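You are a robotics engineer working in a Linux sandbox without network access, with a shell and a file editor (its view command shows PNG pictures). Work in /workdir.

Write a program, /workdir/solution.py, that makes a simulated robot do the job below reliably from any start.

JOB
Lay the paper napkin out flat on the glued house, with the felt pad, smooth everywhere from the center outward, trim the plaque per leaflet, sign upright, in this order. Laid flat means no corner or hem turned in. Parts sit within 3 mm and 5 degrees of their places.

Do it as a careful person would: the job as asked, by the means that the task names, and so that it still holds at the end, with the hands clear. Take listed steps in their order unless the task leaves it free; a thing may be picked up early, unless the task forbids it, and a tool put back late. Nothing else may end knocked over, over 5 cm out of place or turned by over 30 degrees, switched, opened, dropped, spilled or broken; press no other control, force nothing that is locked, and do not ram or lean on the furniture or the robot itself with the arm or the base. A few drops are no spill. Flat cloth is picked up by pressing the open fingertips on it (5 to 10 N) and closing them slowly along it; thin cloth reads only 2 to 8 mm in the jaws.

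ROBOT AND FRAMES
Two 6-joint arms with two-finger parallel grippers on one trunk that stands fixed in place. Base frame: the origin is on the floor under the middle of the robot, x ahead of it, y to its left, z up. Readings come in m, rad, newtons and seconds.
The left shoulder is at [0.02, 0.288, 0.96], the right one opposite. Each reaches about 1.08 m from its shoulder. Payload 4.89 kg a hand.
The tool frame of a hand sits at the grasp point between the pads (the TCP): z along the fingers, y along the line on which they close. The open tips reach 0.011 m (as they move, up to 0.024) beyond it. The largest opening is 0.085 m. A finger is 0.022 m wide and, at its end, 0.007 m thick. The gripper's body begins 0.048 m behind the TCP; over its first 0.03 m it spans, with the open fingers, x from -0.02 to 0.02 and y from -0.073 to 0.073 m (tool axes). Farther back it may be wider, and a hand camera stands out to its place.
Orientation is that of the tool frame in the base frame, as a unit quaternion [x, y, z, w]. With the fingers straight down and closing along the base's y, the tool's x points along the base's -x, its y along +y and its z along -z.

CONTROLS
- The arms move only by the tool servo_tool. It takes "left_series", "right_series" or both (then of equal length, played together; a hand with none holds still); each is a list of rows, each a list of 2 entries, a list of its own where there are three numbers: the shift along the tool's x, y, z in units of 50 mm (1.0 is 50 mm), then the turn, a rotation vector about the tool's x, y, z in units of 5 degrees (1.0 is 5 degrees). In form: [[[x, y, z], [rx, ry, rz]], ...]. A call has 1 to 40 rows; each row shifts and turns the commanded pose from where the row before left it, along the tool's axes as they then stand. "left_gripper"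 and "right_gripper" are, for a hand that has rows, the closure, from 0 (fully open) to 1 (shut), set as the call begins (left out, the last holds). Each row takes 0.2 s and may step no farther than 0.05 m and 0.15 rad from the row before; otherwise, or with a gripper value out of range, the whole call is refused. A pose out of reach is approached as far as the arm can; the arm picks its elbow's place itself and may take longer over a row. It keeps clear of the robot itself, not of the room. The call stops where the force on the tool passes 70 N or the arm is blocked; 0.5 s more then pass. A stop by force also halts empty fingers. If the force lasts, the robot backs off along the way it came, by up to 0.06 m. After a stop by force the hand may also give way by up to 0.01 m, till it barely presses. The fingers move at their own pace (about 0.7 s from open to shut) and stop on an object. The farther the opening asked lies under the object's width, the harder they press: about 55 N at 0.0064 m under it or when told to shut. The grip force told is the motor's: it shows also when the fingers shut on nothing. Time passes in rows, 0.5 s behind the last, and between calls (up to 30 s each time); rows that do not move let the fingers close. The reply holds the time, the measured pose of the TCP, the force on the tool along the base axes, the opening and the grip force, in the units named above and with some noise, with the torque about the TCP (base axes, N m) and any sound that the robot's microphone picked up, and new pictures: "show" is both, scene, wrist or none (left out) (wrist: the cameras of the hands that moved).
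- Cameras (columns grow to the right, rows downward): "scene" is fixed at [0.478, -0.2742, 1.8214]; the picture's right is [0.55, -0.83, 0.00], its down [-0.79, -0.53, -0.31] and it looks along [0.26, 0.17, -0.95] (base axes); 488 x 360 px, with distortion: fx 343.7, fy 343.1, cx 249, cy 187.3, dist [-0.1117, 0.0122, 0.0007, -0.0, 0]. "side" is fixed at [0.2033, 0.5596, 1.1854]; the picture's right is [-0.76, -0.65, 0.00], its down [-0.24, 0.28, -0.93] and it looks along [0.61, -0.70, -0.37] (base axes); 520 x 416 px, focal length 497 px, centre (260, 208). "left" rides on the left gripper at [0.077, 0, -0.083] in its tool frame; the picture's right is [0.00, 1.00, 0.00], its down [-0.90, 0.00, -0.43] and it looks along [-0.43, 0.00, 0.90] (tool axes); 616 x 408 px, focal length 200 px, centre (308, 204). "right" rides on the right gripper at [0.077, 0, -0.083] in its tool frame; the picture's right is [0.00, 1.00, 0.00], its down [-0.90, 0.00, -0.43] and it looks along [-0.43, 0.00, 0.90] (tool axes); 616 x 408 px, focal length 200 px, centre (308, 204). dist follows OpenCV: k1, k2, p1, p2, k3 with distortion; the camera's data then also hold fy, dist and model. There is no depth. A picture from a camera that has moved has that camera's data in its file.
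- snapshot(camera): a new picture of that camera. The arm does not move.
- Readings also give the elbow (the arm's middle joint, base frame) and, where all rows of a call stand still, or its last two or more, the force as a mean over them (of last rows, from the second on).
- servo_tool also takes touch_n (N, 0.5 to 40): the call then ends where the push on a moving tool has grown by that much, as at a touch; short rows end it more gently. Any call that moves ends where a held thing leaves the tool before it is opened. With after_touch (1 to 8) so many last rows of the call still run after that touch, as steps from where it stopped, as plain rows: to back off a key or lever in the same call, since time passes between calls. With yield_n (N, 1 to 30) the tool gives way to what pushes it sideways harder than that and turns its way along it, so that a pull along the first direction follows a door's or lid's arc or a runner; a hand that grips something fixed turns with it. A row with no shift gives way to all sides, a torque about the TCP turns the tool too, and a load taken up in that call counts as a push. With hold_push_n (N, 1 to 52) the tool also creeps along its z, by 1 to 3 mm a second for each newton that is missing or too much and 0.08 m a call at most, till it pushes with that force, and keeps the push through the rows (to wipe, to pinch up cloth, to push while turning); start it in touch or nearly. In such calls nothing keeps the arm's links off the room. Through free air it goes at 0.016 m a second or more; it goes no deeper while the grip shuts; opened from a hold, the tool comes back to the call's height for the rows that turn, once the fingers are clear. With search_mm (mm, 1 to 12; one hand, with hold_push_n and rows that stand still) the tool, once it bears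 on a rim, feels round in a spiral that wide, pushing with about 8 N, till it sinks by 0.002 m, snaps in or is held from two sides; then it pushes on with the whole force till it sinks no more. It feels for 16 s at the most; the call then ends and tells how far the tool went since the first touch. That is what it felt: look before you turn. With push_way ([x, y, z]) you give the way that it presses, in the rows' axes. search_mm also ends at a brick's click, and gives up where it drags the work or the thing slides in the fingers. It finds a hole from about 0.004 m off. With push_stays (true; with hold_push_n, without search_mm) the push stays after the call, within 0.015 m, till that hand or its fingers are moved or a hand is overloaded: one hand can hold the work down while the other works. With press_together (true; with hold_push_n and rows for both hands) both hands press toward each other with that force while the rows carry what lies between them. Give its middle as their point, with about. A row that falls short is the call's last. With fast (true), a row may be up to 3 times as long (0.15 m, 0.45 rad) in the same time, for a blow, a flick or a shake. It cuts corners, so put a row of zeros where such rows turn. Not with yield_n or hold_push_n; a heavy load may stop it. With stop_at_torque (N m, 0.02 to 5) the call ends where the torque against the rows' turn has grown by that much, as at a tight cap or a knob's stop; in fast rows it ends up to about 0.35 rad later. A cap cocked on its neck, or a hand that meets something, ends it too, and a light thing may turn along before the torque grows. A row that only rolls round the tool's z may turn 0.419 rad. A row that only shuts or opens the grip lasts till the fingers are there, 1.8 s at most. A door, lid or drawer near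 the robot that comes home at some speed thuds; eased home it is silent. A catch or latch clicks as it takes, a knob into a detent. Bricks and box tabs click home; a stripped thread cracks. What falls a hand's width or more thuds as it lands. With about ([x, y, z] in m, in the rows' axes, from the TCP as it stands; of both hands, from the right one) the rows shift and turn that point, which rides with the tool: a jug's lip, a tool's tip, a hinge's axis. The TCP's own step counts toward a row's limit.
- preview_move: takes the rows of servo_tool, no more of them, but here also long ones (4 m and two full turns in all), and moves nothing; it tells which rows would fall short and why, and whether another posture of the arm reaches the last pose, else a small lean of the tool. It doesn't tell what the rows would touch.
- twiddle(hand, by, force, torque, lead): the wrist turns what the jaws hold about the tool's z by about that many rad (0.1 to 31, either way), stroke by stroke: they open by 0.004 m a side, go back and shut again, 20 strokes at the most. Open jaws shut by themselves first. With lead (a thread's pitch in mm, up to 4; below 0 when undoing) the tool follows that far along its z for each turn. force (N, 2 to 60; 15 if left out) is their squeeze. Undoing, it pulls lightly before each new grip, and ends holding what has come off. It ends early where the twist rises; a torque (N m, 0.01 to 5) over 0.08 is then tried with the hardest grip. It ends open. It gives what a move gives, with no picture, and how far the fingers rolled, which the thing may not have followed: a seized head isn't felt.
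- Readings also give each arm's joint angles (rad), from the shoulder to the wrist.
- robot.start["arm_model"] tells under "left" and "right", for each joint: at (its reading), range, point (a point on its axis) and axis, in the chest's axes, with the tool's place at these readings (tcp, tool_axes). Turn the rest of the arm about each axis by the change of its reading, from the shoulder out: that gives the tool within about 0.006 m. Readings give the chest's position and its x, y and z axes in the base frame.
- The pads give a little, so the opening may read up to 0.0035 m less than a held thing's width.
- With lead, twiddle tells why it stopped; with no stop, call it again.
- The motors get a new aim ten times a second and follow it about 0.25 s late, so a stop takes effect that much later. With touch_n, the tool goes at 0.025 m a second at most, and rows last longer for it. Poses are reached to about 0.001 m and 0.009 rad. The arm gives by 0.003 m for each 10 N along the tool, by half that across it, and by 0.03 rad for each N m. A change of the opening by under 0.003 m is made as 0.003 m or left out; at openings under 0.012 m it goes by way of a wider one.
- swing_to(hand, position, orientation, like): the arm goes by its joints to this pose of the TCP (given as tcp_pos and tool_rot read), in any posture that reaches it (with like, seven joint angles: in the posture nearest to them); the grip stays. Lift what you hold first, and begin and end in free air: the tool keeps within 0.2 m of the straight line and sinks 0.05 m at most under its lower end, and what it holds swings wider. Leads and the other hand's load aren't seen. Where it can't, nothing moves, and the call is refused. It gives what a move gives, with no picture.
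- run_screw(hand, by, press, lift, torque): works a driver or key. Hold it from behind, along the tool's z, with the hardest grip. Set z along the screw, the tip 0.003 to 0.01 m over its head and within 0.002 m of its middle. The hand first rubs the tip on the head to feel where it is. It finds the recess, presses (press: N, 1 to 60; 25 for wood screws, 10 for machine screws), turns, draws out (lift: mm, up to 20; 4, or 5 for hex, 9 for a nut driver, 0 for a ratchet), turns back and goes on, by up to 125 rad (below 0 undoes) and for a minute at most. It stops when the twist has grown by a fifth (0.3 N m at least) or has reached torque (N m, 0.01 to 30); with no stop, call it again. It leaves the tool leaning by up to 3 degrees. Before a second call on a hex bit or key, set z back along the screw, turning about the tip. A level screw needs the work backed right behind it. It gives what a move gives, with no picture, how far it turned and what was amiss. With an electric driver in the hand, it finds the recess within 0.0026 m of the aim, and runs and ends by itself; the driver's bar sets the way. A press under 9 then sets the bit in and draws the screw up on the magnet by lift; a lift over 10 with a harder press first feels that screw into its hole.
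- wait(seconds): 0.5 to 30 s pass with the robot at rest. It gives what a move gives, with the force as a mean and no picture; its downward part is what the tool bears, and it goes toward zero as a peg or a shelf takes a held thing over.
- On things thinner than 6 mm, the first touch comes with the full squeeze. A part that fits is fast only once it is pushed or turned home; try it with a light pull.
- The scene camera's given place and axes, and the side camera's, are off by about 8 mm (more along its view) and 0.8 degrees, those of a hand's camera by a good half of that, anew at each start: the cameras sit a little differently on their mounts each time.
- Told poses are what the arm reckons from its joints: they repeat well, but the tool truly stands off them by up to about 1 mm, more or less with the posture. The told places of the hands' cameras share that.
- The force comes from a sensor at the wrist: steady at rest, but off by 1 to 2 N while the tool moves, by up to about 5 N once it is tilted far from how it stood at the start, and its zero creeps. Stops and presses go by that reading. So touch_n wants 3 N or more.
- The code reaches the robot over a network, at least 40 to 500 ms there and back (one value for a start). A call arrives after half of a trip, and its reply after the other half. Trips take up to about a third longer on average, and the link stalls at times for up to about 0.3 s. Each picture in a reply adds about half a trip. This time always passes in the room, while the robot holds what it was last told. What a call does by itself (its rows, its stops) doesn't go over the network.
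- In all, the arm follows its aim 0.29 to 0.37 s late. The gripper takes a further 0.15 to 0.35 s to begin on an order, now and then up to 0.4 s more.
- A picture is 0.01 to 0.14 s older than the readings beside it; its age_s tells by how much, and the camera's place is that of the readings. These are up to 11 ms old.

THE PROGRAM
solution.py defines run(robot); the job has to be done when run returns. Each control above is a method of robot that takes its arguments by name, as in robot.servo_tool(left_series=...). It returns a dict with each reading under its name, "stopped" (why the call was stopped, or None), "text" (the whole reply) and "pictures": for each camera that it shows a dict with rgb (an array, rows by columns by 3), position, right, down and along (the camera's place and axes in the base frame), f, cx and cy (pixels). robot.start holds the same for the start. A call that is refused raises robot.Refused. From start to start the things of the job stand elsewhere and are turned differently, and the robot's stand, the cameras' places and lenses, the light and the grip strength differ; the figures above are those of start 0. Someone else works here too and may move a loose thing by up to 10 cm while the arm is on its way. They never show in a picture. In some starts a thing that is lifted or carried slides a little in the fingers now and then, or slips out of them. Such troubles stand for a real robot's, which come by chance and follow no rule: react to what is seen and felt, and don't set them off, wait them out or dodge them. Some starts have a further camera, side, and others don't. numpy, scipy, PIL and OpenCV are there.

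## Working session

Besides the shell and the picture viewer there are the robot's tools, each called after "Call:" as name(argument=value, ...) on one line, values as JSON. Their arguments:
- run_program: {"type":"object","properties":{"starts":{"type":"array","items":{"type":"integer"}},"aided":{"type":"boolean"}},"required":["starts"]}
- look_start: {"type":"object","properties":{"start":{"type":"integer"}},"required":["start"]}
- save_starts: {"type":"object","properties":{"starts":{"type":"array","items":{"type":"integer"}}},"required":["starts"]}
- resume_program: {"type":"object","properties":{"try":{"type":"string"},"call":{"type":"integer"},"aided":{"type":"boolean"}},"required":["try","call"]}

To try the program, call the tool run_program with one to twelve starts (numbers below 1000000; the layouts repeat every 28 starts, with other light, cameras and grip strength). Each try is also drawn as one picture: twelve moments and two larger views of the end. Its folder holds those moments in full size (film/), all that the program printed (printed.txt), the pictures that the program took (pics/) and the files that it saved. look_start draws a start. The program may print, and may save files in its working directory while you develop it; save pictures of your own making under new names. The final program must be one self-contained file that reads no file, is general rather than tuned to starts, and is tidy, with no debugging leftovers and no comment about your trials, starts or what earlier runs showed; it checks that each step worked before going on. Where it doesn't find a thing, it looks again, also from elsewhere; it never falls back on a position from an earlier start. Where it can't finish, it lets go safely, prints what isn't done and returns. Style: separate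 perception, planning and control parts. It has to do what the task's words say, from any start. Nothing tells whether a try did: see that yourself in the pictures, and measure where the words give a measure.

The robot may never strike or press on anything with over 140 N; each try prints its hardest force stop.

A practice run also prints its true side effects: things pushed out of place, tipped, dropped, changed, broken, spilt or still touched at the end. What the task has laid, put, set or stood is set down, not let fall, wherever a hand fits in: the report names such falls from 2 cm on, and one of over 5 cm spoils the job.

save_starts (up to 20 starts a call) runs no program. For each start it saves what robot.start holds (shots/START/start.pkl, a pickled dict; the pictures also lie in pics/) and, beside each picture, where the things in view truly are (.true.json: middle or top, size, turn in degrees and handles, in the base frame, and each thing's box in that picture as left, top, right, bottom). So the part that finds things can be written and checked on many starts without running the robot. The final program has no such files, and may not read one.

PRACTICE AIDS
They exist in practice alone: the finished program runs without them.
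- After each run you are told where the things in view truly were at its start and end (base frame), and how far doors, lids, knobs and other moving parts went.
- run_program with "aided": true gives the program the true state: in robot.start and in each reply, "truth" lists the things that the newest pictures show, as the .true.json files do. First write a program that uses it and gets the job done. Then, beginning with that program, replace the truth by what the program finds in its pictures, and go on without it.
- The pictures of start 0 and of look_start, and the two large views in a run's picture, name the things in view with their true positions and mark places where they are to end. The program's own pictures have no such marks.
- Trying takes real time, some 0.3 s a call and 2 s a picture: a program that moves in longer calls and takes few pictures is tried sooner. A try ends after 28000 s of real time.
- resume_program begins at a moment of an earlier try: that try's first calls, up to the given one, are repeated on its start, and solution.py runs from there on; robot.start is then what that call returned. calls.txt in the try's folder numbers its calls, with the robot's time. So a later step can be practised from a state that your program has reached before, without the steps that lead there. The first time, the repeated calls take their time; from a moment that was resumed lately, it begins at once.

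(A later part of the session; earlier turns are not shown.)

```bash
cd /workdir; wc -l src/*; cat dev/final.sh dev/mk.sh; cat src/a_head.py src/b_kit.py
```

```text
   146 src/a_head.py
   190 src/b_kit.py
   553 src/c_see.py
    54 src/d_kin.py
   530 src/e_plan.py
   146 src/f_arm.py
   380 src/g_work.py
   221 src/h_paper.py
    80 src/i_trim.py
    17 src/j_run.py
  2317 total
#!/bin/bash
# final.sh : the self-contained build without the notes
cd /workdir && cat src/[a-y]_*.py | grep -vE '^\s*note\(' > solution.py && python3 -c "import solution" && ! grep -nE 'note\(|truth|peek|brief\(' solution.py && echo final built: $(wc -l < solution.py) lines
#!/bin/bash
# mk.sh [MAIN] : development build
cd /workdir && cat src/[a-y]_*.py $1 dev/debug.py > solution.py && python3 -c "import solution" && echo built
"""Lay and smooth the napkin on the plaque's house, then trim the plaque per leaflet.

The file has five parts: the kit and the hand as known beforehand, geometry, perception,
planning and control. Lengths are in metres and angles in degrees unless told otherwise.
A pose is a 4 x 4 matrix in the robot's base frame.
"""
import itertools
from contextlib import contextmanager, suppress
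from dataclasses import dataclass, field, replace
from functools import cached_property, lru_cache, partial

import cv2
import numpy as np
from scipy import ndimage
from scipy.spatial import ConvexHull, cKDTree
from scipy.spatial.transform import Rotation

MM = 0.001
UP = np.array([0.0, 0.0, 1.0])


class Trouble(Exception):
    """A step could not be done."""


class Slipped(Trouble):
    """A thing has slipped in, or out of, the hand that held it."""


# ======================================================================================
# Geometry
# ======================================================================================

def pose_of(position=(0, 0, 0), rotation=np.eye(3)):
    pose = np.eye(4)
    pose[:3, :3], pose[:3, 3] = rotation, position
    return pose


def turned(vector):
    """The rotation matrix of a rotation vector in radians."""
    return cv2.Rodrigues(np.asarray(vector, float))[0]


def turn_of(rotation):
    """The rotation vector of a rotation matrix, in radians."""
    return Rotation.from_matrix(rotation[:3, :3]).as_rotvec()


def upright(x=0.0, y=0.0, z=0.0, yaw=0.0):
    return pose_of((x, y, z), turned(np.radians(yaw) * UP))


def yaw_of(pose):
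    return heading(pose[:2, 0])


def tilt_of(pose):
    return np.degrees(np.arccos(np.clip(pose[2, 2], -1, 1)))


def inverse(pose):
    return pose_of(-pose[:3, :3].T @ pose[:3, 3], pose[:3, :3].T)


def transform(pose, points):
    return np.asarray(points) @ pose[:3, :3].T + pose[:3, 3]


def shifted(pose, shift):
    return pose_of(pose[:3, 3] + shift, pose[:3, :3])


def raised(pose, height):
    return shifted(pose, height * UP)


def backed(pose, length):
    """The pose of a hand that has gone back along its fingers."""
    return pose @ upright(z=-length)


def nudged(pose, step):
    """The pose after a shift and a turn (radians) in its own axes."""
    return pose @ pose_of(step[:3], turned(step[3:6]))


def distance(a, b):
    return np.linalg.norm(a[:3, 3] - b[:3, 3])


def level_distance(a, b):
    return np.linalg.norm(a[:2, 3] - b[:2, 3])


def angle_between(a, b):
    return np.degrees(np.linalg.norm(turn_of(a[:3, :3].T @ b[:3, :3])))


def nearest_turned(poses, pose):
    """Of some poses, the one that is turned least from a given one."""
    return min(poses, key=lambda option: angle_between(option, pose))


def unit(vector):
    return vector / np.linalg.norm(vector, axis=-1, keepdims=True)


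def at_height(points, z):
    return np.column_stack([points, np.broadcast_to(z, len(points))])


def heading(direction):
    return np.degrees(np.arctan2(direction[1], direction[0]))


def hand_down(yaw, lean=0.0):
    """Tool axes with the fingers down and the camera behind them as seen along the yaw.

    With a lean the fingers point that much forward and the camera comes down.
    """
    lean = turned([0, -np.radians(lean), 0])
    return turned(np.radians(yaw) * UP) @ lean @ np.diag([-1.0, 1.0, -1.0])


def leaning(direction, angle):
    """The rotation that swings what points down toward a level direction."""
    return turned(np.radians(angle) * unit(np.cross([*direction[:2], 0], UP)))


def along_outline(outline, spacing):
    """Points round a polygon: its corners, and more between them so that none is far from the next."""
    return np.vstack([np.linspace(a, b, int(np.linalg.norm(b - a) / spacing) + 1, endpoint=False)
                      for a, b in zip(outline, np.roll(outline, -1, axis=0))])


def outline_distance(outline, points):
    """Distance of points in the plane from a polygon, negative inside it."""
    sides = np.roll(outline, -1, axis=0) - outline
    offset = points[:, None] - outline
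    along = np.clip((offset * sides).sum(2) / (sides ** 2).sum(1), 0, 1)
    gap = np.linalg.norm(offset - along[..., None] * sides, axis=2).min(1)
    spans = (offset[..., 1] < 0) != (offset[..., 1] < sides[:, 1])
    left = (sides[:, 0] * offset[..., 1] > sides[:, 1] * offset[..., 0]) == (sides[:, 1] > 0)
    return np.where((spans & left).sum(1) % 2, -gap, gap)


# ======================================================================================
# The kit, as the leaflet draws it, and the hand
# ======================================================================================

TABLE = 0.740
BOARD_TOP = 18 * MM
HOUSE_TOP = 38 * MM
PEG_HEIGHT = 8 * MM


def polygon(*corners):
    return np.array(corners, float) * MM


def rectangle(length, width):
    x, y = length / 2, width / 2
    return polygon((-x, -y), (x, -y), (x, y), (-x, y))


def mirrored(*right_half):
    """A polygon from its right half, listed from the bottom up."""
    return polygon(*right_half, *[(-x, y) for x, y in reversed(right_half) if x])


def rosette(radii, count):
    angles = np.pi / 2 + 2 * np.pi * np.arange(count) / count
    return np.resize(radii, count)[:, None] * np.column_stack([np.cos(angles), np.sin(angles)]) * MM


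@dataclass(frozen=True, eq=False)
class Shape:
    """A prism on its own xy plane that looks the same after `symmetry` turns about z."""
    name: str
    outline: np.ndarray
    height: float
    colour: str
    symmetry: int = 1
    base: float = 0.0

    @property
    def radius(self):
        return np.linalg.norm(self.outline, axis=1).max()

    @property
    def corners(self):
        return np.vstack([at_height(self.outline, self.base), at_height(self.outline, self.height)])

    @property
    def turns(self):
        return [upright(yaw=360 * k / self.symmetry) for k in range(self.symmetry)]

    @property
    def overturned(self):
        """The turn that swaps its top and bottom and keeps a mirrored outline."""
        return pose_of(self.height * UP, turned([0, np.pi, 0]))

    @cached_property
    def rests(self):
        """Its poses on a floor: upright, and then toppled onto each long side with its length along x."""
        rests = [np.eye(4)]
        hull = self.outline[ConvexHull(self.outline).vertices]
        for a, b in zip(hull, np.roll(hull, -1, axis=0)):
            if np.linalg.norm(b - a) > 40 * MM and self.height > 10 * MM:
                along = np.append(unit(b - a), 0)
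                axes = np.array([along, -UP, np.cross(UP, along)])
                low, high = np.percentile(self.corners @ axes.T, (0, 100), axis=0)
                rests.append(pose_of(-low - (high - low) / 2 * (1 - UP), axes))
        return rests

    @cached_property
    def top(self):
        """Points all over its top."""
        steps = np.arange(-self.radius, self.radius, max(4 * MM, self.radius / 25))
        grid = np.stack(np.meshgrid(steps, steps), axis=-1).reshape(-1, 2)
        inner = grid[outline_distance(self.outline, grid) < 0]
        return at_height(np.vstack([inner, along_outline(self.outline, 3 * MM)]), self.height)

    @cached_property
    def sides(self):
        """Points round its sides, at heights where fingers meet them."""
        rim = along_outline(self.outline, 1.5 * MM)
        return np.vstack([at_height(rim, z) for z in (max(self.base, 4 * MM), self.height)])

    def upper_side(self, pose):
        """Points all over what shows of it from above when it has a pose."""
        levels = [1] if tilt_of(pose) < 10 else np.linspace(0, 1, 8)
        return transform(pose, np.vstack([self.top * (1, 1, level) for level in levels]))


GABLE = mirrored((54, -84), (54, 24), (0, 84))
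BOARD = Shape("board", rectangle(268.5, 278.5), BOARD_TOP, "board")
HOUSE = Shape("house", GABLE, HOUSE_TOP, "white", base=BOARD_TOP)
NAPKIN = Shape("napkin", GABLE, 0.5 * MM, "checked")
PAD = Shape("felt pad", mirrored((21.5, -13.5), (23.5, -11.5), (23.5, 11.5), (21.5, 13.5)),
            37.5 * MM, "teal", 2, base=5.5 * MM)  # its handle, which stands on the felt
CHIMNEY = Shape("chimney", polygon((11, -38.5), (11, 38.5), (-11, 38.5), (-11, -14.5)),
                30 * MM, "red")
SLAT = Shape("roof slat", mirrored((42, -7), (57.5, 7)), 32 * MM, "dark")
TREE = Shape("tree", mirrored((8, -41), (8, -23), (25, -23), (11.5, 0), (19, 0), (8, 19), (13, 19),
                              (0, 41)), 26 * MM, "green")
STAR = Shape("star", rosette((26, 13), 10), 20 * MM, "gold", 5)
DISC = Shape("snowflake disc", rosette((21,), 36), 20 * MM, "blue", 6)
SIGN = Shape("sign", rectangle(100, 26), 20 * MM, "cream")
HOLES = {SLAT: polygon((-26, 0), (26, 0)), TREE: polygon((0, -11), (0, 12))}
LETTERS = (polygon((-33, -8), (-33, 8), (-21, -8), (-21, 8)),
           polygon((-7.5, 8.5), (-13, 6), (-14.5, 0), (-13, -6), (-7.5, -8.5), (-2, -6), (-0.5, 0),
                   (-2, 6), (-7.5, 8.5)),
           polygon((17, 8), (7.5, 8), (7.5, 0), (14, 0), (7.5, 0), (7.5, -8), (17, -8)),
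           polygon((26, 8), (26, -8), (36, -8)))


@dataclass(frozen=True, eq=False)
class Place:
    """Where a trimming belongs on the plaque, whose y points to the roof's ridge."""
    shape: Shape
    pose: np.ndarray


PLACES = [Place(shape, upright(x * MM, y * MM, BOARD_TOP, yaw)) for shape, x, y, yaw in (
    (CHIMNEY, 47.1, 93, 0), (SLAT, 34.8, 62.5, -48), (SLAT, -34.8, 62.5, 48), (TREE, 102, -51, 0),
    (TREE, -102, -51, 0), (DISC, 104, 98, 0), (STAR, -95, 98, 0), (SIGN, 0, -120, 0))]  # in order
LOOSE = (NAPKIN, PAD, CHIMNEY, STAR, DISC, SLAT, SLAT, TREE, TREE, SIGN)  # the plainest first


@dataclass(frozen=True)
class Grip:
    """A way to take a thing, in its own axes and in millimetres."""
    x: float
    y: float
    yaw: float    # of the direction square to the line on which the fingers close
    width: float
    tips: float   # how high above its bottom the fingers end
    cost: float = 0.0


PINCH = Grip(0, 70, 90, 1.6, 0)
RIM_GRIP = Grip(0, 0, 0, 28, 5.1)  # the fingertips bear on the rim of the pad's felt
# Grips between two points cost much, for a part may turn in them and be squeezed out.
GRIPS = {PAD: [Grip(x, 0, 0, 28, 12, abs(x) / 10) for x in (0, -13, 13)],
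         CHIMNEY: [Grip(0, 10.5, 90, 22, 8), Grip(0, 10.5, 90, 22, 22, 3), Grip(0, 27, 90, 22, 8, 3),
                   Grip(0, -4, 90, 22, 8, 3)],
         SLAT: [Grip(x, 0, 0, 14, 22.5, abs(x) / 30) for x in (0, -32, 35)],
         TREE: [*(Grip(0, -37 - back, 90, 16, 4, back / 10) for back in (0, 2, 4)), Grip(0, 4, 90, 38, 4, 3),
                Grip(12.5, 9, 21.3, 68.7, 4, 4), Grip(-12.5, 9, -21.3, 68.7, 4, 4)],
         STAR: [Grip(0, 3.6, 0, 44.8, 4), Grip(0, 4, 90, 49.5, 4, 1.5)],
         DISC: [Grip(0, 0, yaw, 42, 4) for yaw in (0, 20, 40)],
         SIGN: [Grip(x, 0, 0, 26, 4, abs(x) / 15) for x in (0, -20, 20)]}

HANDS = ("left", "right")
FULL_OPENING = 85 * MM
CAMERA = np.array([77, 0, -83]) * MM


def other_hand(side):
    return HANDS[side == "left"]


def tip_reach(opening):
    """How far the fingertips stand beyond the TCP."""
    return np.interp(opening / MM, [0, 17, 25, 34, 42.5, 51, 59, 68, 77, 85],
                     [23.9, 24.3, 24.1, 23.4, 21.9, 20.6, 19.1, 16.8, 13.8, 10.9]) * MM


def hand_boxes(opening):
    """The hand as boxes in the tool frame, each by its low and high corner; finger pads first."""
    inner, tip = opening / 2 / MM, tip_reach(opening) / MM
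    finger = [((-11, inner, tip - 38), (11, inner + 8, tip)),
              ((-11, inner, tip - 38), (11, inner + 13, tip - 10)),
              ((-14, inner, tip - 46), (14, inner + 18, tip - 34)),
              ((-14, inner, tip - 66), (14, inner + 31, tip - 45)),
              ((-20, 10 + max(inner - 25, 0), -95), (20, max(inner + 31, 66), tip - 60))]
    boxes = []
    for (x0, y0, z0), (x1, y1, z1) in finger:
        boxes += [((x0, y0, z0), (x1, y1, z1)), ((x0, -y1, z0), (x1, -y0, z1))]
    boxes += [((-20, -30, -80), (20, 30, -58)), ((-36, -48, -200), (36, 48, -70)),
              ((-59, -25, -130), (-30, 25, -72)), ((38, -22, -125), (100, 22, -75))]
    return np.array(boxes, float) * MM


def box_corners(box):
    return np.array(list(itertools.product(*box.T)))


def box_points(box, spacing):
    """Points all over the faces of a box."""
    steps = [np.linspace(low, high, int((high - low) / spacing) + 2) for low, high in box.T]
    points = np.array(list(itertools.product(*steps)))
    return points[((points == box[0]) | (points == box[1])).any(1)]
```

```bash
cd /workdir; cat src/c_see.py
```

```text
# ======================================================================================
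# Perception
# ======================================================================================

@dataclass(eq=False)
class Eye:
    """What is learnt about one hand's camera: how it truly sits, and the tint it gives the table."""
    mount: np.ndarray
    error: np.ndarray = field(default_factory=lambda: np.eye(4))
    wood: np.ndarray = None


@dataclass(frozen=True)
class Area:
    """A rectangle in a plane, cut into square cells; rows run along y."""
    low: tuple
    high: tuple
    cell: float

    @classmethod
    def around(cls, centre, reach, cell):
        return cls(tuple(centre[:2] - reach), tuple(centre[:2] + reach), cell)

    @property
    def points(self):
        x, y = (np.arange(low, high + 1e-9, self.cell) for low, high in zip(self.low, self.high))
        return np.stack(np.meshgrid(x, y), axis=-1)

    @property
    def spots(self):
        return self.points.reshape(-1, 2)

    def index(self, points):
        return (np.asarray(points)[..., :2] - self.low) / self.cell


WORKTOP = Area((0.54, -0.72), (1.10, 0.56), 2 * MM)


def ramp(value, zero, one):
    return np.clip((value - zero) / (one - zero), 0, 1)


def likeness_of(colour, warm, yellow, light):
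    """How much a tint (log red/green, log green/blue, log green, over the table's) is a colour."""
    grey = ramp(yellow, -0.14, -0.28) * ramp(warm, -0.50, -0.36)
    recipes = {
        "red": lambda: ramp(warm, 0.18, 0.48),
        "green": lambda: ramp(warm, -0.22, -0.44) * ramp(yellow, -0.30, -0.20),
        "teal": lambda: ramp(warm, -0.22, -0.46) * ramp(yellow, -0.08, -0.20) * ramp(yellow, -0.6, -0.45),
        "gold": lambda: ramp(yellow, 0.10, 0.34),
        "blue": lambda: ramp(yellow, -0.22, -0.44) * ramp(warm, 0.1, -0.1) * ramp(warm - yellow, -0.1, 0.1),
        "dark": lambda: np.maximum(grey * ramp(light, -0.25, -0.55), ramp(light, -1.15, -1.55))
        * ramp(abs(warm + 0.16), 0.34, 0.22),
        "cream": lambda: ramp(yellow, -0.12, -0.24) * ramp(warm, -0.42, -0.30) * ramp(light, -0.8, -0.45),
        "white": lambda: grey * ramp(warm, 0.02, -0.08) * ramp(light, -0.8, -0.45),
        "checked": lambda: grey * ramp(warm, 0.1, 0.0) * ramp(yellow, -0.6, -0.48),
        "board": lambda: ramp(yellow + warm + 0.3 * light, -0.02, -0.32),
        "table": lambda: ramp(abs(yellow - 0.02), 0.20, 0.12) * ramp(abs(warm), 0.13, 0.08)
        * ramp(light - cv2.medianBlur(np.uint8(50 * light + 150), 31) / 50 + 3, -0.45, -0.30),
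    }
    return recipes[colour]().astype(np.float32)


def camera_pose(picture):
    axes = np.column_stack([picture["right"], picture["down"], picture["along"]])
    return pose_of(picture["position"], Rotation.from_matrix(axes).as_matrix())


def sample(image, pixels):
    """The image's values at pixel coordinates, given as an array of rows of them."""
    return cv2.remap(image, (pixels - 0.5).astype(np.float32), None, cv2.INTER_LINEAR)


def fill(image, corners, value=1):
    cv2.fillPoly(image, [np.round(np.clip(corners, -4e3, 4e3) * 16).astype(np.int32)], value, shift=4)


class View:
    """One picture of a hand's camera."""

    def __init__(self, picture, eye, opening):
        self.eye, self.opening = eye, opening
        self.rgb = picture["rgb"].astype(np.float32)
        self.told = camera_pose(picture)
        self.focal, self.centre = picture["f"], np.array([picture["cx"], picture["cy"]])
        logs = np.log(cv2.GaussianBlur(self.rgb, (0, 0), 0.7) + 8)
        self.tint = np.dstack([logs[..., 0] - logs[..., 1], logs[..., 1] - logs[..., 2], logs[..., 1]])
        self._likeness = {}

    @property
    def pose(self):
        return self.told @ self.eye.error

    @property
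    def tool(self):
        return self.told @ inverse(self.eye.mount)

    def project(self, points):
        seen = transform(inverse(self.pose), points)
        return seen[..., :2] / np.maximum(seen[..., 2:], 1e-3) * self.focal + self.centre

    def clear(self, margin=3, blockers=()):
        """Where the picture isn't hidden by the hand or by any (shape, pose) of the blockers."""
        hand = np.zeros(self.rgb.shape[:2], np.uint8)
        hand[[0, -1]] = hand[:, [0, -1]] = 1
        for shape, pose in blockers:
            hand |= silhouette(shape, pose, self)
        for box in hand_boxes(self.opening)[:-2]:
            corners = box_corners(box)
            corners[:, 2] = np.maximum(corners[:, 2], -0.1)
            pixels = self.project(transform(self.tool, corners)).astype(np.float32)
            fill(hand, cv2.convexHull(pixels)[:, 0] - 0.5)
        return 1 - cv2.dilate(hand, np.ones((2 * margin + 1,) * 2, np.uint8))

    def likeness(self, colour):
        if colour not in self._likeness:
            warm, yellow = np.moveaxis(self.tint[..., :2] - self.eye.wood, 2, 0)
            wood = (abs(warm) < 0.1) & (abs(yellow) < 0.15)
            light = self.tint[..., 2] - np.percentile(self.tint[wood, 2] if wood.any() else 5.0, 80)
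            self._likeness[colour] = likeness_of(colour, warm, yellow, light)
        return self._likeness[colour]

    def pixels_of(self, area, plane):
        """Where the cells of an area in the xy plane of a pose lie in the picture."""
        points = area.points
        return self.project(transform(plane, np.dstack([points, np.zeros(points.shape[:2])])))


def table_tint(views):
    """The commonest tint on the worktop, which is that of the table's wood."""
    area = replace(WORKTOP, cell=5 * MM)
    tints = []
    for view in views:
        pixels = view.pixels_of(area, upright(z=TABLE))
        tints.append(sample(view.tint, pixels)[sample(view.clear(12), pixels) > 0][:, :2])
    tints = np.vstack(tints)
    tints = tints[tints.sum(1) > np.percentile(tints.sum(1), 40)]
    middle = np.median(tints, axis=0)
    return np.median(tints[np.linalg.norm(tints - middle, axis=1) < 0.1], axis=0)


def draw_prism(image, pixels):
    """Fills the picture of a prism, given by its bottom corners and then its top corners."""
    bottom, top = np.split(pixels, 2)
    for face in (bottom, top, *np.stack([bottom, top, np.roll(top, 1, 0), np.roll(bottom, 1, 0)], 1)):
        fill(image, face)


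def silhouette(shape, pose, view):
    mask = np.zeros(view.rgb.shape[:2], np.uint8)
    draw_prism(mask, view.project(transform(pose, shape.corners)) - 0.5)
    return mask


def contour(shape, pose, view, clear):
    """Points on the visible rim of a shape, with their pixels and the outward normals there."""
    eye = transform(inverse(pose), view.pose[:3, 3])
    here, ahead = shape.outline, np.roll(shape.outline, -1, axis=0)
    outward = unit(ahead - here) @ [[0, -1], [1, 0]]
    facing = ((eye[:2] - here) * outward).sum(1) > 0
    edges = []
    for a, b, normal, faces, last in zip(here, ahead, outward, facing, np.roll(facing, 1)):
        if faces != (eye[2] > shape.height):
            edges.append(([*a, shape.height], [*b, shape.height], [*-normal, -1]))
        if faces != (eye[2] < shape.base):
            edges.append(([*a, shape.base], [*b, shape.base], [*-normal, 1]))
        if faces != last:
            edges.append(([*a, shape.base], [*a, shape.height], [*unit(b - a), 0]))
    points, along, inward = [], [], []
    for a, b, inside in np.array(edges):
        length = np.linalg.norm(b - a)
        count = int(length * view.focal / np.linalg.norm((a + b) / 2 - eye) / 2.5) + 1
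        points.append(a + (np.arange(count)[:, None] + 0.5) / count * (b - a))
        along.append(np.tile((b - a) / length, (count, 1)))
        inward.append(np.tile(inside, (count, 1)))
    points, along, inward = (np.vstack(part) for part in (points, along, inward))
    pixels, ahead, within = (view.project(transform(pose, points + 0.1 * MM * step))
                             for step in (0, along, inward))
    normals = unit(ahead - pixels + 1e-9) @ [[0, -1], [1, 0]]
    normals *= -np.sign(((within - pixels) * normals).sum(1, keepdims=True))
    beside = np.stack([pixels, pixels + 2.5 * normals], axis=1)
    shown = sample(clear, beside).all(1) & (sample(silhouette(shape, pose, view), beside)[:, 1] == 0)
    return points[shown], pixels[shown], normals[shown]


def find_edges(view, colour, pixels, normals, search):
    """How far along each normal the colour ends, and how plainly. A short search is a fine one."""
    step, side = 0.25, 10
    offsets = np.arange(-search - side * step, search + side * step + 0.01, step)
    line = pixels[:, None] + offsets[:, None] * normals[:, None]
    like = sample(view.likeness(colour), line)
    contrast = ndimage.correlate1d(like, np.r_[np.ones(side), 0, -np.ones(side)] / side, axis=1)
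    if search > 2:
        plain = contrast * (1 - 0.4 * abs(offsets) / search)
    else:
        tones = sample(view.rgb, line)
        across = unit(tones[:, 4:side + 2].mean(1) - tones[:, -side - 2:-4].mean(1) + 1e-6)
        plain = -ndimage.gaussian_filter1d((tones * across[:, None]).sum(2), 2.0, axis=1, order=1)
    best = plain[:, side:-side].argmax(1) + side
    before, peak, after = (plain[np.arange(len(best)), best + k] for k in (-1, 0, 1))
    between = np.clip(0.5 * (before - after) / np.minimum(before - 2 * peak + after, -1e-6), -1, 1)
    return offsets[best] + step * between, ramp(contrast[np.arange(len(best)), best], 0.1, 0.4)


@dataclass
class Fit:
    pose: np.ndarray
    support: float  # the share of the visible rim that lies on an edge of the right colour
    length: float   # the visible rim, in points


def best_fit(fits):
    return max(fits, key=lambda fit: fit.support, default=Fit(np.eye(4), 0.0, 0))


FOUND = 0.4  # the least support of a fit that is believed

# How far a thing may well be from where it is thought to be: three shifts, three turns in radians.
ON_TABLE = np.array([20 * MM, 20 * MM, 0, 0, 0, 0.5])
LEVEL = np.array([3 * MM, 3 * MM, 0.2 * MM, 0.002, 0.002, 0.05])
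ANYHOW = np.array([10 * MM, 10 * MM, 10 * MM, 0.3, 0.3, 0.3])
SLID = np.array([6 * MM, 1 * MM, 6 * MM, 0.01, 0.2, 0.04])


def fit_pose(bodies, pose, views, spread=ON_TABLE, searches=(8, 4, 2, 2), axes=np.eye(3),
             calibrate=False, blockers=()):
    """Moves a rigid group of (shape, place in the group) till its rims lie on the pictures' edges.

    `spread` is how far it may well be off, in shifts along and turns (radians) about `axes`.
    With `calibrate`, the views are of one camera, and the way it sits is corrected too.
    `blockers` are (shape, pose) of things in front of the group.
    """
    spread = np.r_[spread, np.repeat([8 * MM, 0.015], 3) * calibrate, 0.4]
    total = np.zeros(13)
    for search in searches:
        matches, rim = [], 0
        for view in views:
            clear = view.clear(3, blockers)
            for shape, place in bodies:
                points, pixels, normals = contour(shape, pose @ place, view, clear)
                if len(points):
                    offsets, weights = find_edges(view, shape.colour, pixels, normals, search)
                    edges = pixels + offsets[:, None] * normals
                    matches.append((view, transform(place, points), edges, normals, weights))
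                    rim += len(points)
        if rim < 8:
            return Fit(pose, 0.0, rim)
        weights = np.concatenate([match[-1] for match in matches])
        for _ in range(4):
            misses, slopes = (np.concatenate(part) for part in
                              zip(*(edge_misses(pose, axes, *match[:-1]) for match in matches)))
            misses -= total[12]
            trust = weights / (1 + (misses / (0.3 * search)) ** 2)
            slopes = slopes * spread
            normal = slopes.T @ (slopes * trust[:, None]) + np.eye(13)
            pull = slopes.T @ (trust * misses) + total / np.maximum(spread, 1e-12)
            step = -np.linalg.solve(normal, pull) * spread
            total += step
            pose = pose_of(pose[:3, 3] + axes @ step[:3], turned(axes @ step[3:6]) @ pose[:3, :3])
            if calibrate:
                views[0].eye.error = nudged(views[0].eye.error, step[6:12])
    return Fit(pose, np.mean(weights * ramp(abs(misses), 1.3, 0.7)), rim)


def edge_misses(pose, axes, view, points, edges, normals):
    """By how many pixels the points miss their edges, and how that changes with the unknowns."""
    arms = points @ pose[:3, :3].T
    seen = transform(inverse(view.pose), arms + pose[:3, 3])
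    flat = seen[:, :2] / seen[:, 2:]
    misses = ((flat * view.focal + view.centre - edges) * normals).sum(1)
    in_camera = np.column_stack([normals, -(normals * flat).sum(1)]) * view.focal / seen[:, 2:]
    in_base = in_camera @ view.pose[:3, :3].T
    return misses, np.column_stack([in_base @ axes, np.cross(arms, in_base) @ axes, -in_camera,
                                    -np.cross(seen, in_camera), -np.ones(len(seen))])


def colour_map(colour, views, area, z):
    """The likeness to a colour on a level plane, from the views that look down on it best."""
    total = weight = 1e-9
    for view in views:
        pixels = view.pixels_of(area, upright(z=z))
        aside = np.linalg.norm(area.points - view.pose[:2, 3], axis=2) / (view.pose[2, 3] - z)
        share = sample(view.clear(), pixels) / (1 + aside ** 2) ** 5
        total, weight = total + share * sample(view.likeness(colour), pixels), weight + share
    return (total / weight * (weight > 1e-8)).astype(np.float32)


def covered(shape, pose, area, margin):
    """The cells of an area that lie under a thing or within a margin of it."""
    mask = np.zeros(area.points.shape[:2], np.uint8)
    draw_prism(mask, area.index(transform(pose, shape.corners)))
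    return cv2.distanceTransform(1 - mask, cv2.DIST_L2, 3) * area.cell <= margin


def stencil(shape, pose, cell):
    """Weights that answer to a shape's footprint and to its lack just round it."""
    corners = transform(pose, shape.corners)[:, :2] / cell
    half = int(abs(corners).max()) + 7
    inside = np.zeros((2 * half + 1,) * 2, np.uint8)
    draw_prism(inside, corners + half)
    gap = cv2.distanceTransform(1 - inside, cv2.DIST_L2, 3) * cell
    border = (gap > 2 * MM) & (gap < 10 * MM)
    return (inside / inside.sum() - border / border.sum()).astype(np.float32)


def sightings(shape, views, area, floor=TABLE, rest=np.eye(4), count=3, avoid=()):
    """The likeliest poses of a shape that lies in a given way on a floor, the best first.

    `avoid` holds the (shape, pose) of other things, which it is not to be mistaken for.
    """
    heights = transform(rest, shape.corners)[:, 2]
    evidence = colour_map(shape.colour, views, area, floor + (heights.min() + heights.max()) / 2)
    yaws = np.arange(0, 360 / (shape.symmetry if tilt_of(rest) < 1 else 1), 8.0)
    answers = np.array([cv2.filter2D(evidence, -1, stencil(shape, upright(yaw=yaw) @ rest, area.cell),
                                     borderType=cv2.BORDER_CONSTANT) for yaw in yaws])
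    best, points, found = answers.max(0), area.points, []
    for other, pose in avoid:
        best[covered(other, pose, area, 3 * MM)] = 0
    for _ in range(count):
        row, column = np.unravel_index(best.argmax(), best.shape)
        if best[row, column] < 0.25:
            break
        window = np.s_[max(row - 8, 0):row + 9, max(column - 8, 0):column + 9]
        by_yaw = answers[(slice(None), *window)].reshape(len(yaws), -1)
        peaks = by_yaw.max(1)
        peaks[peaks < ndimage.maximum_filter1d(peaks, 5, mode="wrap")] = 0
        starts = [upright(*points[window].reshape(-1, 2)[by_yaw[k].argmax()], floor, yaws[k])
                  for k in np.argsort(-peaks)[:4] if peaks[k] > 0.7 * peaks.max()]
        near = nearest_views(views, starts[0])
        fit = best_fit(fit_pose([(shape, rest)], start, near) for start in starts)
        fit = Fit(fit.pose @ rest, fit.support * ramp(peaks.max(), -0.6, 1), fit.length)
        if all(distance(fit.pose, other.pose) > 15 * MM for other in found):
            found.append(fit)
        best[covered(shape, starts[0] @ rest, area, 10 * MM)] = 0
    return sorted(found, key=lambda fit: -fit.support)


def find_things(views, plaque):
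    """The likeliest pose of each loose thing that shows in the views, as (shape, pose)."""
    found = []
    for shape in dict.fromkeys(LOOSE):
        count = LOOSE.count(shape)
        fits = sightings(shape, views, WORKTOP, count=count + 2, avoid=[(BOARD, plaque), *found])
        found += [(shape, fit.pose) for fit in fits[:count]]
    return found


def find_again(shape, views, area, solids, sure=0.7):
    """Sightings of a thing in any of its rests on the table, the board or the house, the best first.

    `solids` are the (shape, pose) of the board, the house and then all the other things.
    A sighting with the support `sure` ends the search.
    """
    found = []
    for rest, (level, floor) in itertools.product(shape.rests, enumerate((0, BOARD_TOP, HOUSE_TOP))):
        for fit in sightings(shape, views, area, TABLE + floor, rest, 2, avoid=solids[level:]):
            under, pose = solids[max(level - 1, 0)]
            if not level or outline_distance(under.outline, (inverse(pose) @ fit.pose)[None, :2, 3]) < 0:
                found.append(fit)
        if any(fit.support > sure for fit in found):
            break
    note("again", shape.name, [("%.2f t%.0f" % (fit.support, tilt_of(fit.pose)), truth_error(shape, fit.pose)) for fit in sorted(found, key=lambda fit: -fit.support)[:2]])
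    return sorted(found, key=lambda fit: -fit.support)


def find_upset(shape, views, area, solids):
    """The best fit, in views from several sides, of a thing that may have toppled or lean on something."""
    alike = [(other, pose) for other, pose in solids if other is shape]
    fit_from = partial(fit_pose, [(shape, np.eye(4))], views=views, blockers=alike)
    starts = [fit.pose for fit in find_again(shape, views, area, solids, sure=1)[:5]]
    level = best_fit(fit_from(start) for start in starts)
    free = best_fit(fit_from(raised(start, height), spread=ANYHOW, searches=(14, 10, 6, 4, 2, 2))
                    for start in starts for height in (0, 8 * MM))
    note("upset %.2f %.2f" % (level.support, free.support), truth_error(shape, level.pose), truth_error(shape, free.pose), "%.0f %.0f" % (tilt_of(level.pose), tilt_of(free.pose)))
    return free if free.support > level.support + 0.1 else level


def find_plaque(assembly, guess, view, blockers):
    """The plaque with all that is on it, where it was or else a hand's width or so from there."""
    def fit_from(shift):
        return fit_pose(assembly, shifted(guess, (*shift, 0)), [view], searches=(14, 8, 4, 2, 2),
                        blockers=blockers)
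    fit = fit_from((0, 0))
    if fit.support > FOUND:
        return fit
    return best_fit(map(fit_from, Area.around(np.zeros(2), 0.1, 0.025).spots))


def fit_held(shape, guess, view, alike):
    """The pose of a thing in the fingers. It is taken to sit level unless it has plainly slid.

    `alike` are the (shape, pose) of things behind it that have its colour.
    """
    fit_from = partial(fit_pose, [(shape, np.eye(4))], views=[view], blockers=alike)
    level = fit_from(guess, spread=LEVEL, searches=(12, 6, 3, 2, 2))
    starts = [shifted(guess, (along * view.tool[:3, 0] - down * UP) * MM)
              for along in (-6, 0, 6) for down in (0, 4, 8)]
    slid = best_fit(fit_from(start, spread=SLID, searches=(8, 4, 2, 2), axes=view.tool[:3, :3])
                    for start in starts)
    note("held", shape.name, "%.2f %.2f" % (level.support, slid.support), brief(inverse(guess) @ level.pose), brief(inverse(guess) @ slid.pose))
    if distance(level.pose, guess) > 3 * MM and level.support < 0.6:
        level = Fit(guess, 0.0, 0)
    has_slid = shape is not PAD and slid.support > max(level.support + 0.05, 0.7) and (
        slid.support > level.support + 0.12 or angle_between(slid.pose, guess) > 4)
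    fit = slid if has_slid else level
    return replace(fit, pose=read_marking(DISC, fit.pose, view)) if shape is DISC else fit


def nearest_views(views, pose, count=2):
    def remoteness(view):
        shown = sample(view.clear(10), view.project(pose[None, None, :3, 3]))[0, 0]
        return distance(view.pose, pose) + (not shown)
    return sorted(views, key=remoteness)[:count]


def top_face(shape, pose, view, area):
    """The green channel of a part's top, laid out in the part's own axes."""
    return sample(view.rgb[..., 1], view.pixels_of(area, pose @ upright(z=shape.height)))


def read_marking(shape, pose, view):
    """The pose turned so that the lettering or the snowflake stands upright in it."""
    if shape is SIGN:
        area = Area((-40 * MM, -10 * MM), (40 * MM, 10 * MM), 0.5 * MM)
        letters = np.zeros(area.points.shape[:2], np.float32)
        cv2.polylines(letters, [np.int32(area.index(stroke)) for stroke in LETTERS], False, 1, 3)
        letters = cv2.GaussianBlur(letters, (0, 0), 2)
        face = top_face(shape, pose, view, area)
        ink = cv2.GaussianBlur(face, (0, 0), 10) - face
        return pose @ upright(yaw=180 * ((ink * letters).sum() < (ink[::-1, ::-1] * letters).sum()))
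    if shape is DISC:
        area = Area.around(np.zeros(2), 17 * MM, 0.5 * MM)
        spots = area.points @ [1, 1j]
        ring = (abs(spots) > 12 * MM) & (abs(spots) < 16.5 * MM)
        light = top_face(shape, pose, view, area)[ring]
        arms = ((light - light.mean()) * np.exp(6j * np.angle(spots[ring] / 1j))).sum()
        return pose @ upright(yaw=np.degrees(np.angle(arms)) / 6)
    return pose


def is_upside_down(shape, pose, view, holder):
    """Whether the view shows the bottom of a thing in the holder's fingers where its top was thought to be.

    Peg holes and the pad's felt are on the bottom, and the sign's letters are on top.
    """
    def seen(image, points):
        return sample(image, view.project(transform(pose, points)[None]))[0]
    if shape in HOLES:
        holes = at_height(HOLES[shape], shape.height)
        hole = max(holes, key=lambda hole: np.linalg.norm(transform(pose, hole) - holder[:3, 3]))
        spots = hole + at_height(Area.around(np.zeros(2), 4 * MM, 0.5 * MM).spots, 0)
        step, tint = 6 * MM * unit(holes[1] - holes[0]), cv2.GaussianBlur(view.tint, (0, 0), 1)
        before, middle, after = (seen(tint, spots + k * step) for k in (-1, 0, 1))
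        contrast = ((middle - before) * (middle - after)).sum(1).max()
        note("underside %.3f" % max(contrast, 0) ** 0.5)
        return contrast > 0.25 ** 2
    face = shape.top[outline_distance(shape.outline, shape.top[:, :2]) < -3 * MM]
    if shape is PAD:
        return seen(view.likeness(shape.colour), face).mean() < 0.15
    return shape is SIGN and seen(view.likeness("red"), face).mean() < 0.02


def sits(place, plaque, view, fitted):
    """Whether the view shows a trimming in its place."""
    shape, expected = place.shape, plaque @ place.pose
    before = [(other.shape, plaque @ other.pose) for other in fitted if other is not place]
    fit = fit_pose([(shape, np.eye(4))], expected, [view], searches=(6, 4, 2, 2), blockers=before)
    pose = read_marking(shape, fit.pose, view)
    note("  sits", shape.name[:4], "%.2f %d" % (fit.support, fit.length), brief(inverse(expected) @ pose), truth_place(shape, place.pose))
    turn = angle_between(nearest_turned([pose @ turn for turn in shape.turns], expected), expected)
    return fit.support > FOUND and distance(pose, expected) < 3.5 * MM and turn < 3.5


class Print:
    """The napkin's pattern as it showed on the table, by which it is found again on the house."""
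    AREA = Area((-54 * MM, -84 * MM), (54 * MM, 84 * MM), 1 * MM)
    SEARCH = Area((-76 * MM, -106 * MM), (76 * MM, 106 * MM), 1 * MM)

    def __init__(self, view, pose):
        self.pattern = self.tones(view, pose, self.AREA)
        self.depth = -outline_distance(GABLE, self.AREA.spots).reshape(self.pattern.shape)

    @staticmethod
    def tones(view, pose, area):
        face = sample(view.rgb[..., 1], view.pixels_of(area, pose @ upright(z=NAPKIN.height)))
        return cv2.GaussianBlur(np.log(face + 30), (0, 0), 1.5)

    def match(self, view, guess):
        scores = cv2.matchTemplate(self.tones(view, guess, self.SEARCH), self.pattern, cv2.TM_CCOEFF_NORMED,
                                   mask=np.float32(self.depth > 2 * MM))
        scores = cv2.resize(np.nan_to_num(scores, posinf=0), None, fx=3, fy=3, interpolation=cv2.INTER_CUBIC)
        row, column = np.array(np.unravel_index(scores.argmax(), scores.shape)) - len(scores) // 2
        return Fit(guess @ upright(column * MM / 3, row * MM / 3), float(scores.max()), 0)

    def find(self, view, guess):
        """Where the napkin lies near a pose; the support tells how well its pattern shows."""
        for yaws in (np.arange(-24, 25, 3), np.arange(-2, 2.1, 0.25)):
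            fit = best_fit(self.match(view, guess @ upright(yaw=yaw)) for yaw in yaws)
            guess = fit.pose
        return fit

    def flaw(self, view, pose):
        """How much the worst patch of the napkin differs from its pattern; a fold gives about 1."""
        inside = self.depth > 5 * MM
        seen, known = ((tones - tones[inside].mean()) / tones[inside].std()
                       for tones in (self.tones(view, pose, self.AREA), self.pattern))
        span = np.ones((9, 9), np.uint8)
        beyond = np.maximum(seen - cv2.dilate(known, span), cv2.erode(known, span) - seen)
        return ndimage.uniform_filter(np.maximum(beyond, 0) * inside, 9).max() / np.ptp(known[inside])


def survey_clutter(views, known, plaque):
    """Points on top of whatever stands about besides the known things, and points of bare table.

    What hides the table from most views stands on it: if slim it is taken to be tall, if broad to
    be low, and behind the plaque it is the leaflet, which leans back. A cabinet adjoins the table's
    near right corner.
    """
    area = Area((0.48, -0.85), (1.20, 0.65), 5 * MM)
    levels = np.array([0, 10, 20]) * MM
    shown, bare = np.zeros((2, len(levels), *area.points.shape[:2]))
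    for view in views:
        clear = view.clear(6, known)
        wood = cv2.erode(view.likeness("table"), np.ones((3, 3), np.uint8)) * clear
        for level, z in enumerate(levels):
            pixels = view.pixels_of(area, upright(z=TABLE + z))
            shown[level] += sample(clear, pixels) > 0
            bare[level] += sample(wood, pixels) > 0.5
    x, y = np.moveaxis(area.points, 2, 0)
    front = x[0, first_rise(bare[0], shown[0], abs(y) < 0.45, axis=0)]
    end = y[first_rise(bare[0], shown[0], (x > front) & (x < 1.0), axis=1), 0]
    top = (x > front + 0.012) & (y > end + 0.012)
    hidden = (shown > 4 * bare) & top
    solid = hidden.all(0) & ndimage.binary_opening(hidden[0], np.ones((2, 2)))
    for shape, pose in known:
        solid &= ~covered(shape, pose, area, 22 * MM)
    broad = ndimage.binary_dilation(ndimage.binary_opening(solid, np.ones((7, 7))), iterations=4)
    heights = ndimage.binary_dilation(solid, iterations=2) * np.where(broad, 35 * MM, 70 * MM)
    behind = (x > plaque[0, 3] + 0.13) & (abs(y - plaque[1, 3]) < 0.36)
    leaflet = np.logical_or.accumulate(ndimage.binary_opening(solid & behind, np.ones((5, 3))), 1)
    heights[behind] = 1.5 * area.cell * np.cumsum(leaflet, axis=1)[behind]
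    heights[(x < front + 0.03) & (y < end - 0.01)] = 0.175
    standing = (heights > 0) & (heights < 0.25)
    inland = (x > front + 0.06) & (y > end + 0.06) & (heights == 0)
    return at_height(area.points[standing], TABLE + heights[standing]), area.points[inland]


def first_rise(bare, shown, within, axis):
    """The first column or row of a map at which the table's top begins."""
    share = (bare * within).sum(axis) / np.maximum((shown * within).sum(axis), 40)
    return np.argmax(ndimage.minimum_filter1d(share, 3) > 0.7 * np.percentile(share, 85)) - 1
```

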